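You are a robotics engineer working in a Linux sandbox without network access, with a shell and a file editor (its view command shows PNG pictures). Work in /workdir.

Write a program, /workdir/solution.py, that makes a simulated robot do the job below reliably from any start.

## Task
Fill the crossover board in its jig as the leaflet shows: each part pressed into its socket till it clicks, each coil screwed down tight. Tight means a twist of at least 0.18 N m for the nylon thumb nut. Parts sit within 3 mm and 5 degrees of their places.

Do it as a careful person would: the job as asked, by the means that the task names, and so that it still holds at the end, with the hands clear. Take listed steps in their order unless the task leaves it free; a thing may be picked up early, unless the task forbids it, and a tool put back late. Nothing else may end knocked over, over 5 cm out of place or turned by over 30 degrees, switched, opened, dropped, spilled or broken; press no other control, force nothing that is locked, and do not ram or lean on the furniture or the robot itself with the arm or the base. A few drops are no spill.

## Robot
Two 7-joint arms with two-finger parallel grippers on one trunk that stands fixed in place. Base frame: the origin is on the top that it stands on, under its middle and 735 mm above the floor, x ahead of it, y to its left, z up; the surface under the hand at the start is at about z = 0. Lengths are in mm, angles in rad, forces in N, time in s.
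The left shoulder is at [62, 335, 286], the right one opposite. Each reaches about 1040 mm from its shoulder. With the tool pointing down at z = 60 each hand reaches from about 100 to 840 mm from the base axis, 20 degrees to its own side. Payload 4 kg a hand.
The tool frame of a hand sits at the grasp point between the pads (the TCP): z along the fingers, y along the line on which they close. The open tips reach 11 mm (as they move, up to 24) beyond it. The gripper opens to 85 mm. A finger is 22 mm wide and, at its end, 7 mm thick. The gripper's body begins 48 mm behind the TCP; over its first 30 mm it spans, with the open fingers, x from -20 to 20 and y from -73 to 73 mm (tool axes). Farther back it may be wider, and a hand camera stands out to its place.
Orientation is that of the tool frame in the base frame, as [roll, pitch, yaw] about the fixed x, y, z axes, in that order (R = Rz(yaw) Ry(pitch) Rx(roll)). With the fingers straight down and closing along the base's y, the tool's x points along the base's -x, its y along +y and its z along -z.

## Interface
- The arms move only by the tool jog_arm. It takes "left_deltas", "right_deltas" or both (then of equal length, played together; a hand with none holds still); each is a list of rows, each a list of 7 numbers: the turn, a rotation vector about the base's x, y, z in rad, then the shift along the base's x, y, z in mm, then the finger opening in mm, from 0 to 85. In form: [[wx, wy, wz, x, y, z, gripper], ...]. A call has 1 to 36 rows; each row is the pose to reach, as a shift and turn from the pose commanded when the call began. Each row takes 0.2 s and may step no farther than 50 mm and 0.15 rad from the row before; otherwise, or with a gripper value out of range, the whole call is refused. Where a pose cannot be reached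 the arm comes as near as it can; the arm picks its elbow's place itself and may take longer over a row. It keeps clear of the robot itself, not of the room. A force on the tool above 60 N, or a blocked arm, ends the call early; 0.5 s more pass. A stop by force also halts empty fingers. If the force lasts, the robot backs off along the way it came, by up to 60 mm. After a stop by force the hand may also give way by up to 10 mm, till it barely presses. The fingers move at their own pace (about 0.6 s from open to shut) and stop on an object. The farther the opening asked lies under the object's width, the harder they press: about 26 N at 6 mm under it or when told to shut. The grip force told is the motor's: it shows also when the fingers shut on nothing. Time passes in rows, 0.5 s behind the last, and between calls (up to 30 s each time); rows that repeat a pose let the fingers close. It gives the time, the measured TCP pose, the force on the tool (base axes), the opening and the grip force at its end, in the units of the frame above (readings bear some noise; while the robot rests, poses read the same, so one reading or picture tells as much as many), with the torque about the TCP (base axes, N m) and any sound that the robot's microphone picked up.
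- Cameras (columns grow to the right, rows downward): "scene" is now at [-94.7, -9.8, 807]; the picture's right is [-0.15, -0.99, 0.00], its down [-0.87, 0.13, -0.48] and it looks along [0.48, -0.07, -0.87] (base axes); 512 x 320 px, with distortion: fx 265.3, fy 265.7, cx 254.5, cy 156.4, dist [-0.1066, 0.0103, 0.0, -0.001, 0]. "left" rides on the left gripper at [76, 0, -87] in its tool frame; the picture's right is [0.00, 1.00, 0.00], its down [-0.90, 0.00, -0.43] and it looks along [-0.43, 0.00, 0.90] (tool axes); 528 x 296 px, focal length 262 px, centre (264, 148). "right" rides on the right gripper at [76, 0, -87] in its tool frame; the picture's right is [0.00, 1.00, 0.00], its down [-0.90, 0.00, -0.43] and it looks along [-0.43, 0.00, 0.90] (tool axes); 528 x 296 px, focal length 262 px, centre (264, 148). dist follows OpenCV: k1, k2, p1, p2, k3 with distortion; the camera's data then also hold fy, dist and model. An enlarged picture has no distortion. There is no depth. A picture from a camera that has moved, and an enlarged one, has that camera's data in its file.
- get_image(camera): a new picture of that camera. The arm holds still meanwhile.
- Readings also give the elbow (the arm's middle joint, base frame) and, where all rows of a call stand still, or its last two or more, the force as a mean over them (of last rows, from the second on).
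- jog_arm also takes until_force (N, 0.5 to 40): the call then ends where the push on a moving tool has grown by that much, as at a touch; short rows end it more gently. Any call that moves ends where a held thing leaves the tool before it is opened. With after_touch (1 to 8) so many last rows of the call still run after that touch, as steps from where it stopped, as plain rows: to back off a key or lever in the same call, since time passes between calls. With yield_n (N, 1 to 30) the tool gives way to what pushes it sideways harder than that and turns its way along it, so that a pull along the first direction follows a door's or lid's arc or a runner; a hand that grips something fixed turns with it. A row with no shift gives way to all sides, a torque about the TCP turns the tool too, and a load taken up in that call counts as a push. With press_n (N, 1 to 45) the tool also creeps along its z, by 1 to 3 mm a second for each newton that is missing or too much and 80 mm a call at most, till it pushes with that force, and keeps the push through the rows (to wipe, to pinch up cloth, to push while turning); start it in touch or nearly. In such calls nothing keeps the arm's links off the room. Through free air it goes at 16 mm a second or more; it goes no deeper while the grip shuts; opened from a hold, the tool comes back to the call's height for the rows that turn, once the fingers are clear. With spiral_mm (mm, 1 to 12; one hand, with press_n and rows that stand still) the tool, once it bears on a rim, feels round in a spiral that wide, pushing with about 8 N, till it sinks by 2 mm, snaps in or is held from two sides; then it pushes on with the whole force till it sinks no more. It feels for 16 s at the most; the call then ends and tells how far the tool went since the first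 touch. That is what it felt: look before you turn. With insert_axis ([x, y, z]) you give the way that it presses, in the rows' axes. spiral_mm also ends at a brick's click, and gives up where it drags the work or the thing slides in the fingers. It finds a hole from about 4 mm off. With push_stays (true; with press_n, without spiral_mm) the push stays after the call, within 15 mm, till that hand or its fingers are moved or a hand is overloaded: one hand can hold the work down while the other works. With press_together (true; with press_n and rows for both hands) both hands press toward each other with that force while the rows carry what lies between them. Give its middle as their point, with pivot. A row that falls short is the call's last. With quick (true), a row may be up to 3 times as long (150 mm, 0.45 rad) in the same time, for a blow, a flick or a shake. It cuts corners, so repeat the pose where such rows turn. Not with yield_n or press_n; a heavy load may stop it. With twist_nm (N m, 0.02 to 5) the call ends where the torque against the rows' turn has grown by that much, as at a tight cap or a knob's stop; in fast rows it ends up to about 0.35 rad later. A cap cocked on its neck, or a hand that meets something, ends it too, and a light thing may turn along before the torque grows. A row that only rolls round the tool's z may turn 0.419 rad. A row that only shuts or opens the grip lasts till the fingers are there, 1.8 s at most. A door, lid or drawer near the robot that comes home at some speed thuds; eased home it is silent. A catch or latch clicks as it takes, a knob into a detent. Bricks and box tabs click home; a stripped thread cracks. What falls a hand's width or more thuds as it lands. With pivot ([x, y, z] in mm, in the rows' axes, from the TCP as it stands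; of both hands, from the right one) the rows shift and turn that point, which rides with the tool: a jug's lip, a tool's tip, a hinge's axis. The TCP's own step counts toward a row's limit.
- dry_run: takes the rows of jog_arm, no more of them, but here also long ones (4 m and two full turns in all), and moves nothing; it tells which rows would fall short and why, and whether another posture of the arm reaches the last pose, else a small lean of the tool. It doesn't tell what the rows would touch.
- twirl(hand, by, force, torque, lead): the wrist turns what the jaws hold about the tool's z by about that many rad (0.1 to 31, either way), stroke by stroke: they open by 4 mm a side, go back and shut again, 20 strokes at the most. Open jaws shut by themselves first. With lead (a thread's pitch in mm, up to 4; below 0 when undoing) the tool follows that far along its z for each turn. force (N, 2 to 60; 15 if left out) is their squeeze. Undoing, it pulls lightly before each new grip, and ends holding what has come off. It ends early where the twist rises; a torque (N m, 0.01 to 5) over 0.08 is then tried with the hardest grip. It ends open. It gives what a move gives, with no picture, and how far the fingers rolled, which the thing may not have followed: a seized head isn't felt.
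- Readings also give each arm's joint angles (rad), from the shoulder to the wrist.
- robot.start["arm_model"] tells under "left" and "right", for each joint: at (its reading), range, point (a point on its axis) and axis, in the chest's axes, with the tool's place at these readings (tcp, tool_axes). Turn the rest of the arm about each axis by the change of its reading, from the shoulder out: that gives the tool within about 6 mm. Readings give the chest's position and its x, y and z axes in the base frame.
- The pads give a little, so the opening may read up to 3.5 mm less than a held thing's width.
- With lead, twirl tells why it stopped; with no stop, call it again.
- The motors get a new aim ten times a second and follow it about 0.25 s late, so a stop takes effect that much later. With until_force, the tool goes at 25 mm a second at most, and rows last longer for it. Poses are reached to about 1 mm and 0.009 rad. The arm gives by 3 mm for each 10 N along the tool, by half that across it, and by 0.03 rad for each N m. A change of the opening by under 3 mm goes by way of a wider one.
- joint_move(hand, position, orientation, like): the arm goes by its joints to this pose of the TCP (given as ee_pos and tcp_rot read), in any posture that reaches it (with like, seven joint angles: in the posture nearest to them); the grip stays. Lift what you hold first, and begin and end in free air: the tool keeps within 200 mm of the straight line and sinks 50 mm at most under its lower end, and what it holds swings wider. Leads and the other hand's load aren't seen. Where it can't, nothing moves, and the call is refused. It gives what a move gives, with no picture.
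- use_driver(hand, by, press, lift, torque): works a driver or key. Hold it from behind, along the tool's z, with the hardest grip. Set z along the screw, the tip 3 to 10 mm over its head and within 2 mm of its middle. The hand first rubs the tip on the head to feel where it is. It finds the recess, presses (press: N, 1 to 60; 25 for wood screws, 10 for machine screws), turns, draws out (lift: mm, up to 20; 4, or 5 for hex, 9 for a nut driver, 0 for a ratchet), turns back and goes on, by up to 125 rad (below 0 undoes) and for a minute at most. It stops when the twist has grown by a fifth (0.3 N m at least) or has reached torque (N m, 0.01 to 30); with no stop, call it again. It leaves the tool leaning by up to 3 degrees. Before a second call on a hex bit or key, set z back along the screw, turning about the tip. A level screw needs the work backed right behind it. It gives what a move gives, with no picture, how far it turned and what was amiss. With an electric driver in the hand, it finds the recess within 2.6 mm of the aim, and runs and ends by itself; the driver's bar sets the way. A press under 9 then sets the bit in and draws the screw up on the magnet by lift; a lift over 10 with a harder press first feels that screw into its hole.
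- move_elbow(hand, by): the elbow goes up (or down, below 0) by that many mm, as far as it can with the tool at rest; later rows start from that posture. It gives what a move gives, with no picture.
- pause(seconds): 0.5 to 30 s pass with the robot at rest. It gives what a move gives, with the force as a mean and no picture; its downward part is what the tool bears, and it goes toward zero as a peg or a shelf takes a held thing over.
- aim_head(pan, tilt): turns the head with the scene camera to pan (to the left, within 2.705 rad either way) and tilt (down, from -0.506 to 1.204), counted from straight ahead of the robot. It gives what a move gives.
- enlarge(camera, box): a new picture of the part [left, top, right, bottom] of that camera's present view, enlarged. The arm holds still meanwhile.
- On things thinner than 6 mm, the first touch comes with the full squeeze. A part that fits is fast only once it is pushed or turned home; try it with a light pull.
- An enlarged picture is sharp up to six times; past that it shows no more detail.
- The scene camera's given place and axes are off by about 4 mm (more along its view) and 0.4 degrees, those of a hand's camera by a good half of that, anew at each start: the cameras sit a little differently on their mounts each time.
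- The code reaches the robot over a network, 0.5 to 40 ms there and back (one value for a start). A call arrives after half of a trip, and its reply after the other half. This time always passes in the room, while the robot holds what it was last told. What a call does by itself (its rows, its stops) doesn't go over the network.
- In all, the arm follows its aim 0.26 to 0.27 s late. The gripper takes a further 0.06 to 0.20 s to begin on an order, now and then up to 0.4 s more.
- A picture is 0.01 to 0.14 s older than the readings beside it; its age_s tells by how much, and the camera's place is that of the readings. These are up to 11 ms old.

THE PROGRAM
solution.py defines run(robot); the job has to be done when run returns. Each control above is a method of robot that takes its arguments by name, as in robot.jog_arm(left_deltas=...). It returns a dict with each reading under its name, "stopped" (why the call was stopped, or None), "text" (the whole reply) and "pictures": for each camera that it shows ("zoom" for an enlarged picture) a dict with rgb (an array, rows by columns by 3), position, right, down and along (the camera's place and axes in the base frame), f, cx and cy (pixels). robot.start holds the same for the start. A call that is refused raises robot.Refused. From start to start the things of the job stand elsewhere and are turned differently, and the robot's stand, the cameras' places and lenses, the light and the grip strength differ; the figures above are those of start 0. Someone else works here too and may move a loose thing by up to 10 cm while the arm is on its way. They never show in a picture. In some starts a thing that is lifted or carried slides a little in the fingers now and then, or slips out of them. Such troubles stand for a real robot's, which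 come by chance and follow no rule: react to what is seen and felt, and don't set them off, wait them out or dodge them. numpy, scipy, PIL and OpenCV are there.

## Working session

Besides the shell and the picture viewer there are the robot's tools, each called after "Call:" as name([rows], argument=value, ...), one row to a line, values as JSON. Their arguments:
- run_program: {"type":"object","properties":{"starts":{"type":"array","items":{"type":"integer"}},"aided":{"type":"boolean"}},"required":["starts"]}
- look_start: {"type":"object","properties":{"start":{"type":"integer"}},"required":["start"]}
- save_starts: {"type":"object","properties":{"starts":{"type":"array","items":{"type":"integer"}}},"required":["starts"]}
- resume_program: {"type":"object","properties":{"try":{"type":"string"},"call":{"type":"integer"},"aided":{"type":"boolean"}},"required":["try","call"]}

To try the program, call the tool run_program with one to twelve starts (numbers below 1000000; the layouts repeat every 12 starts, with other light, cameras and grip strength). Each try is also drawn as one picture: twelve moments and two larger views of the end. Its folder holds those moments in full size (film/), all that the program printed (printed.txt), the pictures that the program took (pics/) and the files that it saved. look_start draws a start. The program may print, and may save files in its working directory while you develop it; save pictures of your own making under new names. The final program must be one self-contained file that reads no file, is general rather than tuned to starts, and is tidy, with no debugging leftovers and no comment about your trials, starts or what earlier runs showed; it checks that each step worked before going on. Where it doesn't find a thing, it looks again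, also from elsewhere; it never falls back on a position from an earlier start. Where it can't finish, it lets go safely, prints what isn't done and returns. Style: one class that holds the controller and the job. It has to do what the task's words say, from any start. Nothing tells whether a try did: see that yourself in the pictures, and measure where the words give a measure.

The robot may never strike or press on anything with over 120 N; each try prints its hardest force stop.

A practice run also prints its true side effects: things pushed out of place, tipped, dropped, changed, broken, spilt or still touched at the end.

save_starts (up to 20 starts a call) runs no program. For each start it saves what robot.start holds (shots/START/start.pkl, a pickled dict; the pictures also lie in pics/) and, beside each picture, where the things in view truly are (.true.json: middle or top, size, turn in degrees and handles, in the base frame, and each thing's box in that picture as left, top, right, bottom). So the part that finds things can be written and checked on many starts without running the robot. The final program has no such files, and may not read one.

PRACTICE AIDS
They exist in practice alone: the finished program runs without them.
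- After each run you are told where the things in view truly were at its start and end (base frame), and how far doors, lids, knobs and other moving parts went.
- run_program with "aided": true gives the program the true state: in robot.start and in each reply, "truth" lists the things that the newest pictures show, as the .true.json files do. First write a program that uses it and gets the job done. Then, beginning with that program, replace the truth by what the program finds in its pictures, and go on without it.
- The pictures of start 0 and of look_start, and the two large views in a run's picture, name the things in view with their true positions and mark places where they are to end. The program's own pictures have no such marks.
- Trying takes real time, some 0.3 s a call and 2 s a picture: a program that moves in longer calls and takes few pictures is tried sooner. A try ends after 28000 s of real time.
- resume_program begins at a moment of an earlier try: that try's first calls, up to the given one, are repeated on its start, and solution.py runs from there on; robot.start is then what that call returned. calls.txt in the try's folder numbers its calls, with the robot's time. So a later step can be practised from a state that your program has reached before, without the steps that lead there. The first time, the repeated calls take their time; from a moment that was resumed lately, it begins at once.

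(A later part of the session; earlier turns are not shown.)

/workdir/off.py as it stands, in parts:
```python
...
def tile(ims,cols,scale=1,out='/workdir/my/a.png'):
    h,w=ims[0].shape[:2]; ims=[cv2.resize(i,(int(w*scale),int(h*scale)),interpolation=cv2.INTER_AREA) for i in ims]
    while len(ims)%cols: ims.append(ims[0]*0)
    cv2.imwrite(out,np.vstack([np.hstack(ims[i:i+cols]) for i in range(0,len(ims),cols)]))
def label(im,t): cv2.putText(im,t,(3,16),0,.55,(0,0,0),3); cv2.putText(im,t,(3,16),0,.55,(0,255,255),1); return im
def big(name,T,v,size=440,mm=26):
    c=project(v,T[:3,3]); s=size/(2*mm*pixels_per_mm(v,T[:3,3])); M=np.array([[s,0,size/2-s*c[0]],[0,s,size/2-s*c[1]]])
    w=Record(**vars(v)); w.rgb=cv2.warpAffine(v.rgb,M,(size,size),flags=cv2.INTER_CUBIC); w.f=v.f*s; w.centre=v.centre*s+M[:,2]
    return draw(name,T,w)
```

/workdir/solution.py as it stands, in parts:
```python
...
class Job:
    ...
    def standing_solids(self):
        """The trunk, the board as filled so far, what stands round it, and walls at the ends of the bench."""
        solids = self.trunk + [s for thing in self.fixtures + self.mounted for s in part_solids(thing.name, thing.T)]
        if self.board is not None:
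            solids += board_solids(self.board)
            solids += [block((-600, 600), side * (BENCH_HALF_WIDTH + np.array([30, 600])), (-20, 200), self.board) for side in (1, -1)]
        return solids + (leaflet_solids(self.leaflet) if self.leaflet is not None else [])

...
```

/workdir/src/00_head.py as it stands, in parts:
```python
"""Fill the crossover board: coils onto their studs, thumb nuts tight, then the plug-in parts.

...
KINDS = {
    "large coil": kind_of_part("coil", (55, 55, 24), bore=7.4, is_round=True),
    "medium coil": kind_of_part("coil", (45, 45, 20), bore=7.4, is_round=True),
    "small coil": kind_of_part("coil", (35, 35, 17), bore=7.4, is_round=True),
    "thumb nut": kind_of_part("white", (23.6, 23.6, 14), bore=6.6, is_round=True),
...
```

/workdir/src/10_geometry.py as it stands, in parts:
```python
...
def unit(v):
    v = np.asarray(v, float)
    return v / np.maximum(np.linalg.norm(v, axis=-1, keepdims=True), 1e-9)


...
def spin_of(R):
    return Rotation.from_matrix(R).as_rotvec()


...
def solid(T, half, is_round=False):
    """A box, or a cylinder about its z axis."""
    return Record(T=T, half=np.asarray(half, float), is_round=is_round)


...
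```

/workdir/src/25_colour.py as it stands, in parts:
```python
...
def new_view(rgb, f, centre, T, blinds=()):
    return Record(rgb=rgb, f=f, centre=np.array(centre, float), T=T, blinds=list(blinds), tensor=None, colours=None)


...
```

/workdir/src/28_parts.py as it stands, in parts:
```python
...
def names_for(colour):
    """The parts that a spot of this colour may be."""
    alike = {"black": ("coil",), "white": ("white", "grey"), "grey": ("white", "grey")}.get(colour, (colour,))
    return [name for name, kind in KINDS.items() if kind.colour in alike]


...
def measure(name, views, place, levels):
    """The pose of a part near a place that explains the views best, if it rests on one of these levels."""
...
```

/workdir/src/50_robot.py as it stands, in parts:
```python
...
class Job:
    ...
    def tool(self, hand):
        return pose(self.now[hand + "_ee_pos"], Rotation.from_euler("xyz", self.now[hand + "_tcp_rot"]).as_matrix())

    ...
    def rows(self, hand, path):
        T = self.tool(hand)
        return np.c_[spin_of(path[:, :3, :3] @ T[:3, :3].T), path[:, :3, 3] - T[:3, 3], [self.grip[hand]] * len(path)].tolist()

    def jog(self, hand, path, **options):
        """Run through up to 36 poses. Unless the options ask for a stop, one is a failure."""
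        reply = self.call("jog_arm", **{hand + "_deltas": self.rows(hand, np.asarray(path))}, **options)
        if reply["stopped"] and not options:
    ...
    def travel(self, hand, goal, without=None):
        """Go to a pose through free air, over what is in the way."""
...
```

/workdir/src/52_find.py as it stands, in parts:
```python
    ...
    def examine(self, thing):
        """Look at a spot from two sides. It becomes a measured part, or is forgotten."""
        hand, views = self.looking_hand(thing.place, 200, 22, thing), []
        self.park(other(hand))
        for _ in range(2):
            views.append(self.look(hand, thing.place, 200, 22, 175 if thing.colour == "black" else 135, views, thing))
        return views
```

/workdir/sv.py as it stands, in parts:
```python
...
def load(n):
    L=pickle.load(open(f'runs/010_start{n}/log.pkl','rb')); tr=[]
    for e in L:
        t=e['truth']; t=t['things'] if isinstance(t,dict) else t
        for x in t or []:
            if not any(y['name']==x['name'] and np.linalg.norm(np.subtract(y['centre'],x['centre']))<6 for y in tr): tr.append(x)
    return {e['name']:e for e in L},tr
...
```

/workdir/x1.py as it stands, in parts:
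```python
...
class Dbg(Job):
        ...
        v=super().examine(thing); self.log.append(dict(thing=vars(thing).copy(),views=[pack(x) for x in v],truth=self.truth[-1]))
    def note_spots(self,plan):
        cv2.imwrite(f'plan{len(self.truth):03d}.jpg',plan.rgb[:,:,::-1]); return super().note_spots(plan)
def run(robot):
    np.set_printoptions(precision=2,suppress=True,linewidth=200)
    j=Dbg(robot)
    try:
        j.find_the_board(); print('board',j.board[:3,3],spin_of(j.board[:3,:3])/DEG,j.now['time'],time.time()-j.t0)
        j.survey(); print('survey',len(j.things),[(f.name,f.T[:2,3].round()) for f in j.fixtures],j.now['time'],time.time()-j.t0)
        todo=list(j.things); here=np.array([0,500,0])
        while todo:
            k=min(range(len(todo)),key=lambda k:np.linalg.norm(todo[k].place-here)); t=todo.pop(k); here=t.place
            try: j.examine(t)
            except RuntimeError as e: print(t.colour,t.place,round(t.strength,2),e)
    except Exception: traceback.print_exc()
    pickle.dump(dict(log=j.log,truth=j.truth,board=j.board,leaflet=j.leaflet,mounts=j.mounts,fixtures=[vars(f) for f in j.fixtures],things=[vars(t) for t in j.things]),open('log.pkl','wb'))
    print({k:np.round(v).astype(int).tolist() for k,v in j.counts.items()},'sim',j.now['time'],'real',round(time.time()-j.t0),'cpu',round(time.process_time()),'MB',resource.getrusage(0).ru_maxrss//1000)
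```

Call:
run_program(starts=[12], aided=true)

```text
start 12: the program ran to its end; ended at 242 s after 298 calls; force stops 0; side effects: none; picture: runs/011_start12/film.png
truly, at the start (base frame, mm): large copper coil middle [388.0, 143.0, 12.0], turned 136.0 degrees; medium copper coil middle [460.0, 303.0, 10.0], turned 170.0 degrees; small copper coil middle [428.0, 71.0, 9.0], turned 0.0 degrees; blue capacitor middle [144.0, -213.0, 10.0], turned -98.0 degrees; ceramic resistor middle [225.0, 277.0, 6.0], turned 73.0 degrees; yellow capacitor middle [202.0, -271.0, 9.0], turned 84.0 degrees; ceramic resistor middle [155.0, -81.0, 6.0], turned -53.0 degrees; ceramic resistor middle [151.0, -323.0, 6.0], turned 168.0 degrees; yellow capacitor middle [189.0, 143.0, 9.0], turned 177.0 degrees; blue capacitor middle [291.0, -328.0, 15.0], turned -87.0 degrees; green terminal block middle [424.0, -450.0, 7.0], turned 1.0 degrees; red capacitor middle [387.0, 299.0, 6.0], turned -113.0 degrees; plug-in fuse middle [190.0, -187.0, 5.0], turned 54.0 degrees; grey terminal block middle [468.0, -132.0, 7.0], turned -78.0 degrees; red capacitor middle [456.0, 193.0, 6.0], turned 89.0 degrees; grey terminal block middle [221.0, -105.0, 7.0], turned 95.0 degrees
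truly, at the end (base frame, mm): large copper coil middle [388.0, 143.0, 12.0], turned 136.0 degrees; medium copper coil middle [460.0, 303.0, 10.0], turned 170.0 degrees; small copper coil middle [428.0, 71.0, 9.0], turned 0.0 degrees; blue capacitor middle [144.0, -213.0, 10.0], turned -98.0 degrees; ceramic resistor middle [225.0, 277.0, 6.0], turned 73.0 degrees; yellow capacitor middle [202.0, -271.0, 9.0], turned 84.0 degrees; ceramic resistor middle [155.0, -81.0, 6.0], turned -53.0 degrees; ceramic resistor middle [151.0, -323.0, 6.0], turned 168.0 degrees; yellow capacitor middle [189.0, 143.0, 9.0], turned 177.0 degrees; blue capacitor middle [291.0, -328.0, 15.0], turned -87.0 degrees; green terminal block middle [424.0, -450.0, 7.0], turned 1.0 degrees; red capacitor middle [387.0, 299.0, 6.0], turned -113.0 degrees; plug-in fuse middle [190.0, -187.0, 5.0], turned 54.0 degrees; grey terminal block middle [468.0, -132.0, 7.0], turned -78.0 degrees; red capacitor middle [456.0, 193.0, 6.0], turned 89.0 degrees; grey terminal block middle [221.0, -105.0, 7.0], turned 95.0 degrees
  ! dry_run None ['row 26, 27, 28, 29, 30, 31, 32, 33, 34, 35 (row 26: joint 6, 7 at its end (1 is at the shoulder); short by 10.0 mm and 2.758 rad; another posture of t']
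  ! dry_run None ['row 29 (row 29: joint 7 at its end (1 is at the shoulder); short by 8.0 mm and 1.553 rad; another posture of the arm reaches the last pose)']
  ! dry_run None ['row 26 (row 26: joint 7 at its end (1 is at the shoulder); short by 2.0 mm and 1.484 rad; another posture of the arm reaches the last pose)']
board [ 315.15 -169.94   21.02] [ 0.03  0.01 -0.01] 50.9 72.96902275085449
  ! dry_run None ['row 26, 27, 28, 29, 30, 31, 32, 33, 34, 35 (row 26: joint 6, 7 at its end (1 is at the shoulder); short by 7.0 mm and 2.443 rad; another posture of th']
  ! dry_run None ['row 28, 29 (row 28: joint 7 at its end (1 is at the shoulder); short by 9.0 mm and 1.449 rad; another posture of the arm reaches the last pose)']
survey 34 [('carton', array([ 595., -555.])), ('carton', array([594., 219.])), ('rack', array([271., 125.])), ('rack', array([ 270., -456.]))] 85.3 133.4430582523346
blue [ 294.   -331.94   10.  ] 0.95 the left hand finds no free way
  ! dry_run None ['row 26, 27, 28, 29, 30, 31 (row 26: joint 6, 7 at its end (1 is at the shoulder); short by 7.0 mm and 2.164 rad; another posture of the arm reaches th']
  ! dry_run None ['row 28, 29 (row 28: joint 6, 7 at its end (1 is at the shoulder); short by 13.0 mm and 1.902 rad; another posture of the arm reaches the last pose)']
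{'dry_run': [98, 45, 0], 'jog_arm': [91, 212, 234], 'aim_head': [2, 2, 2], 'enlarge': [103, 93, 0], 'move_elbow': [4, 8, 6]} sim 241.9 real 381 cpu 20 MB 309
```

```bash
cd /workdir; ls runs/011_start12; head -c 1500 runs/011_start12/calls.txt
```

```text
calls.txt
film
film.png
log.pkl
pics
plan064.jpg
plan072.jpg
plan078.jpg
plan089.jpg
printed.txt
solution.py
1 0.1 s dry_run
2 0.1 s dry_run
3 4.0 s jog_arm
4 4.0 s dry_run
5 8.1 s jog_arm
6 8.1 s dry_run
7 11.9 s jog_arm
8 13.1 s aim_head
9 13.1 s enlarge
10 13.1 s enlarge
11 13.1 s enlarge
12 13.1 s enlarge
13 13.1 s enlarge
14 13.1 s enlarge
15 13.1 s enlarge
16 13.2 s enlarge
17 13.2 s enlarge
18 16.9 s enlarge
19 16.9 s dry_run
20 18.5 s jog_arm
21 18.6 s dry_run
22 18.6 s dry_run
23 22.0 s jog_arm
24 22.0 s dry_run
25 25.7 s jog_arm
26 27.1 s move_elbow
27 27.1 s enlarge
28 27.1 s dry_run
29 30.4 s jog_arm
30 30.4 s enlarge
31 30.5 s dry_run
32 30.5 s dry_run
33 33.6 s jog_arm
34 33.6 s dry_run
35 36.8 s jog_arm
36 36.8 s enlarge
37 36.8 s dry_run
38 41.5 s jog_arm
39 41.6 s dry_run
40 44.5 s jog_arm
41 44.5 s enlarge
42 44.5 s dry_run
43 47.6 s jog_arm
44 47.6 s enlarge
45 47.7 s dry_run
46 50.9 s jog_arm
47 50.9 s enlarge
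48 51.7 s dry_run
49 53.3 s jog_arm
50 53.3 s dry_run
51 53.3 s dry_run
52 57.2 s jog_arm
53 57.3 s dry_run
54 61.4 s jog_arm
55 62.4 s aim_head
56 62.4 s enlarge
57 62.4 s enlarge
58 62.4 s enlarge
59 62.4 s enlarge
60 62.5 s enlarge
61 62.5 s enlarge
62 62.5 s enlarge
63 62.5 s enlarge
64 62.5 s enlarge
65 66.4 s dry_run
66 68.1 s jog_arm
67 68.1 s dry_run
68 69.9 s jog_arm
69 69.9 s enlarge
70 69.9 s enlarge
71 69.9 s enlarge
72 69.9 s enlarge
73 71.0 s dry_run
74 73.5 s jog_arm
75 73.6 s enlarge
76 73.6 s enlarge
77 73.6 s enlarge
78 73.6 s enlarge
79 74.7 s dry_run
80 77.6 s jog_arm
81 77.6 s dry_run
82 77.6 s dry_run
83 81.8 s jog_arm
84 81.8 s dry_ru
```

```bash
cd /workdir; python3 - <<'E'
def sub(f,a,b):
    s=open(f).read(); assert a in s,(f,a); open(f,'w').write(s.replace(a,b))
sub('src/50_robot.py','''        T = self.tool(hand)
        return np.c_[spin_of(path[:, :3, :3] @ T[:3, :3].T), path''','''        T = self.tool(hand)
        turns = spin_of(path[:, :3, :3] @ T[:3, :3].T)
        for before, vector in zip(turns, turns[1:]):
            if np.linalg.norm(vector - before) > np.pi:
                vector -= 2 * np.pi * unit(vector)
        return np.c_[turns, path''')
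sub('x1.py','''    def note_spots''','''    def travel(self,hand,goal,*a):
        try: return super().travel(hand,goal,*a)
        except RuntimeError:
            pickle.dump(dict({k:v for k,v in vars(self).items() if k!='robot'},args=(hand,goal,a)),open(f'fail{self.now["time"]:.0f}.pkl','wb')); raise
    def note_spots''')
E
cat > ev.py <<'E'
exec(open('/workdir/off.py').read())
import sys
def unpack(d): return new_view(cv2.imdecode(d['png'],1),d['f'],d['centre'],d['T'],[solid(*b) for b in d['blinds']])
TN={'large copper coil':'large coil','medium copper coil':'medium coil','small copper coil':'small coil','ceramic resistor':'resistor','plug-in fuse':'fuse'}
def tname(n): return 'thumb nut' if 'nut' in n else TN.get(n,n)
def truths(L):
    tr=[]
    for t in L['truth']:
        for x in t:
            if not any(y['name']==x['name'] and np.linalg.norm(np.subtract(y['centre'],x['centre']))<6 for y in tr): tr.append(x)
    return tr
E
cat > t10.py <<'E'
exec(open('/workdir/ev.py').read())
L=pickle.load(open(sys.argv[1]+'/log.pkl','rb')); tr=truths(L); ims=[]; print(len(tr),{x['name'] for x in tr})
for e in L['log']:
    th=e['thing']; V=[unpack(v) for v in e['views']]; t=time.time()
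    F=sorted([measure(n,V,th['place'],[0]) for n in names_for(th['colour'])],key=lambda f:-f.score); f=F[0]
    x=min(tr,key=lambda x:np.linalg.norm(x['centre']-th['place'])); d=np.linalg.norm(x['centre']-th['place'])
    print(f"{len(ims)//2:2d} {th['colour']:6} {th['strength']:.2f} {time.time()-t:.1f}s {f.name[:12]:12} {[int(g.score) for g in F]} e{f.edges:.2f} c{f.colour:.2f} p{f.pins:.2f}/{f.pins_seen} z{f.T[2,3]:.1f} up{f.T[2,:3]}", f"| {tname(x['name'])[:12]} {f.T[:3,3]-x['centre']} tilt {x['tilt']}" if d<25 else '')
    ims+=[label(big(f.name,f.T,v,200,40 if th['colour']=='black' else 28),str(len(ims)//2)) for v in V]
tile(ims,10,.95)
E
python3 t10.py runs/011_start12
```

```text
Traceback (most recent call last):
  File "/workdir/t10.py", line 1, in <module>
    exec(open('/workdir/ev.py').read())
    ~~~~^^^^^^^^^^^^^^^^^^^^^^^^^^^^^^^
  File "<string>", line 1, in <module>
  File "<string>", line 2, in <module>
  File "/workdir/src/52_find.py", line 4
    def scene_plan(self):
IndentationError: unexpected indent
```

View /workdir/my/a.png

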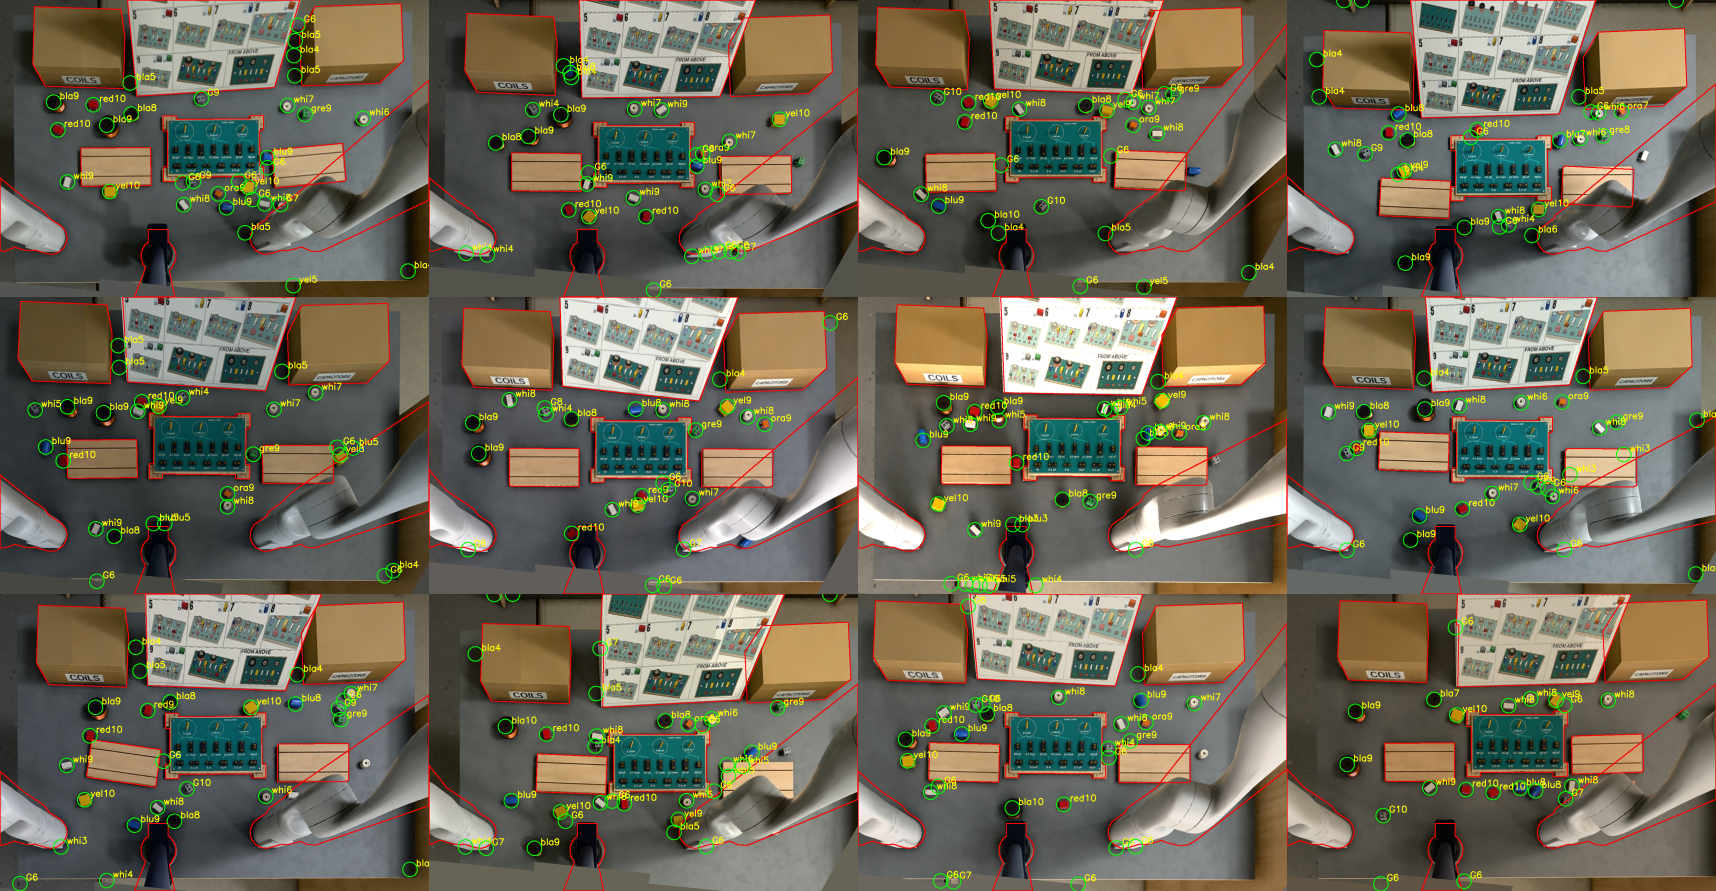

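```bash
cd /workdir; sed -i "2s#.*#open('/workdir/my/all.py','w').write(''.join(open(f).read() for f in sorted(glob.glob('/workdir/src/*.py')))); exec(compile(open('/workdir/my/all.py').read(),'/workdir/my/all.py','exec'))#" off.py; python3 t10.py runs/011_start12
```

```text
16 {'green terminal block', 'medium copper coil', 'grey terminal block', 'ceramic resistor', 'yellow capacitor', 'plug-in fuse', 'large copper coil', 'red capacitor', 'blue capacitor', 'small copper coil'}
 0 white  0.91 1.4s resistor     [67, 31, 23] e0.88 c0.61 p0.84/18 z5.5 up[0. 1. 0.] | resistor [-0.61 -2.91 -0.51] tilt 90
 1 yellow 0.98 0.6s yellow capac [96] e0.91 c0.99 p0.95/16 z9.0 up[-0.  1. -0.] | yellow capac [3.19 0.23 0.01] tilt 90
 2 black  0.95 0.7s large coil   [73, 3, -8] e0.88 c0.94 p0.00/0 z12.0 up[ 0. -0.  1.] | large coil [0.64 0.77 0.01] tilt 0
 3 black  0.80 0.8s small coil   [62, 11, -4] e0.75 c1.00 p0.00/0 z8.5 up[-0.  0.  1.] | small coil [ 0.21 -0.79 -0.5 ] tilt 0
 4 black  0.44 0.7s small coil   [15, 11, 4] e0.56 c0.98 p0.00/0 z17.7 up[-0.53  0.85  0.07] 
 5 red    0.98 0.5s red capacito [56] e0.71 c0.79 p0.94/18 z5.5 up[-0.  1.  0.] | red capacito [ 3.06  0.95 -0.5 ] tilt 90
 6 black  0.91 0.7s medium coil  [70, 1, -10] e0.84 c1.00 p0.00/0 z10.0 up[0. 0. 1.] | medium coil [0.59 0.03 0.01] tilt 0
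 7 red    0.96 0.5s red capacito [80] e0.88 c0.94 p0.96/20 z5.5 up[-0.  1. -0.] | red capacito [-3.55  1.54 -0.49] tilt 90
 8 black  0.40 0.7s large coil   [-10, -10, -11] e0.26 c0.83 p0.00/0 z27.5 up[0.41 0.91 0.  ] 
 9 grey   0.62 1.3s resistor     [18, 7, -15] e0.54 c0.74 p0.31/20 z5.1 up[-0.26  0.95 -0.2 ] | grey termina [35.75 41.2  -1.91] tilt 90
10 grey   0.94 1.3s thumb nut    [14, 14, 0] e0.48 c0.58 p0.00/0 z9.6 up[-0.69  0.72 -0.02] | grey termina [37.81 11.55  2.58] tilt 90
11 grey   0.56 1.4s resistor     [-1, -10, -11] e0.40 c0.00 p0.52/22 z5.5 up[0. 1. 0.] 
12 grey   0.57 1.4s thumb nut    [25, 13, 7] e0.77 c0.00 p0.00/0 z11.8 up[-0.35  0.94  0.  ] 
13 grey   0.60 1.3s resistor     [12, 6, -7] e0.58 c0.00 p0.45/20 z5.5 up[-0.  1. -0.] 
14 yellow 0.96 0.6s yellow capac [101] e0.89 c0.97 p0.92/14 z9.0 up[ 0.  1. -0.] | yellow capac [ 0.25 -3.46 -0.01] tilt 90
15 grey   0.61 1.3s thumb nut    [10, 7, -11] e0.52 c0.17 p0.00/0 z11.8 up[ 0.12  0.99 -0.  ] 
16 grey   0.57 1.3s resistor     [41, 37, -1] e0.83 c0.47 p0.95/15 z5.5 up[0. 1. 0.] 
17 white  0.84 1.4s resistor     [55, 31, 16] e0.77 c0.58 p0.90/20 z5.5 up[-0.  1. -0.] | resistor [ 2.72 -0.01 -0.48] tilt 90
18 grey   0.58 1.3s resistor     [53, 42, 27] e0.80 c0.64 p0.95/18 z5.5 up[ 0.  1. -0.] 
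19 white  0.77 1.4s thumb nut    [69, 15, 15] e0.78 c0.59 p0.00/0 z7.0 up[-0. -0.  1.] 
20 grey   0.59 1.4s thumb nut    [69, 11, -15] e0.80 c0.52 p0.00/0 z7.0 up[-0.  0.  1.] 
21 grey   0.57 1.4s resistor     [-13, -15, -21] e0.14 c0.23 p0.79/12 z5.5 up[0. 1. 0.] 
22 black  0.56 0.8s large coil   [-8, -8, -9] e0.26 c0.56 p0.00/0 z27.5 up[-0.02  1.   -0.  ] 
23 blue   0.90 0.7s blue capacit [101] e0.85 c0.99 p0.93/22 z10.0 up[-0.05  1.    0.  ] | blue capacit [ 1.33  2.9  -0.02] tilt 90
24 orange 0.89 0.5s fuse         [66] e0.88 c0.93 p0.94/20 z4.5 up[-0.  1. -0.] | fuse [-2.28  2.69 -0.5 ] tilt 90
25 grey   0.97 1.4s resistor     [15, 12, -7] e0.60 c0.00 p0.51/18 z5.5 up[0. 1. 0.] | grey termina [ 4.99  5.48 -1.5 ] tilt 90
26 grey   0.59 1.3s resistor     [22, 12, -26] e0.76 c0.01 p0.94/9 z8.5 up[0.04 1.   0.05] 
27 white  0.84 1.4s resistor     [67, 11, 9] e0.91 c0.62 p0.94/18 z3.6 up[0.   1.   0.02] | resistor [-1.63  2.22 -2.43] tilt 90
28 white  0.79 1.4s thumb nut    [82, 17, 17] e0.84 c0.66 p0.00/0 z7.0 up[0. 0. 1.] 
29 green  0.96 0.7s green termin [76] e0.80 c0.92 p0.92/16 z7.0 up[0. 1. 0.] | green termin [0.02 2.14 0.  ] tilt 90
30 black  0.48 0.8s medium coil  [0, -5, -5] e0.40 c0.53 p0.00/0 z22.5 up[-0.07  1.   -0.  ] 
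31 black  0.40 0.8s large coil   [-3, -4, -4] e0.38 c0.45 p0.00/0 z27.5 up[-0.2   0.98 -0.  ] 
32 white  0.71 1.4s thumb nut    [79, 22, 16] e0.81 c0.63 p0.00/0 z7.0 up[0. 0. 1.] 
```

View /workdir/my/a.png

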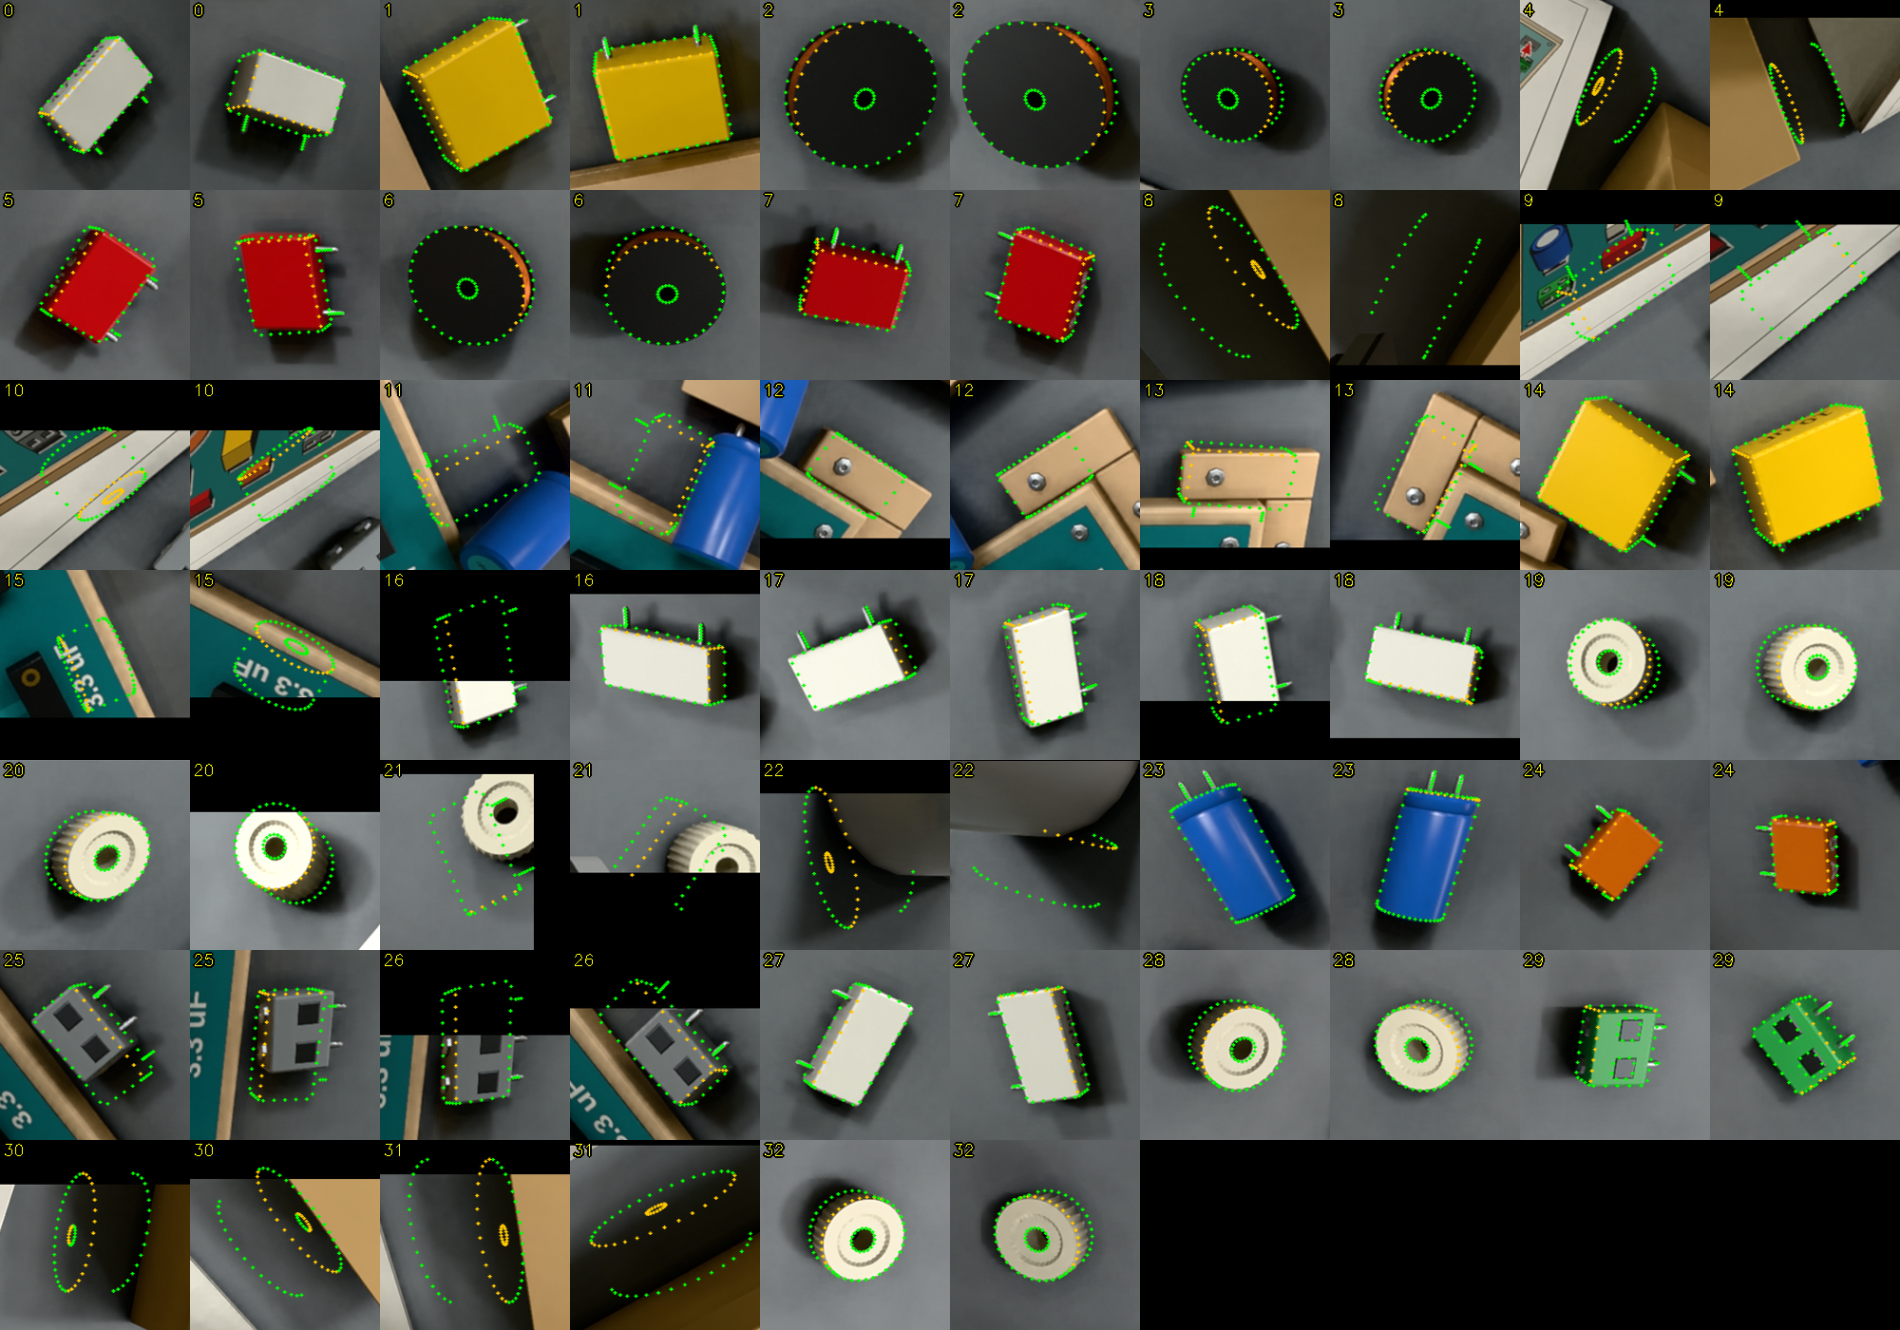

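```bash
cd /workdir; python3 - <<'E'
def sub(f,a,b):
    s=open(f).read(); assert a in s,(f,a); open(f,'w').write(s.replace(a,b))
sub('src/52_find.py','''views, thing))
        return views''','''views, thing))
            views[-1].blinds += self.standing_solids()
        return views''')
sub('x1.py',"        todo=list(j.things)","        todo=[t for t in j.things if t.strength>(.5 if t.colour=='black' else .0)]")
E
cat src/*.py x1.py > solution.py; python3 -c "import solution"; free -m | head -2
```

```text
               total        used        free      shared  buff/cache   available
Mem:            3984         283        3600          13         320        3701
```

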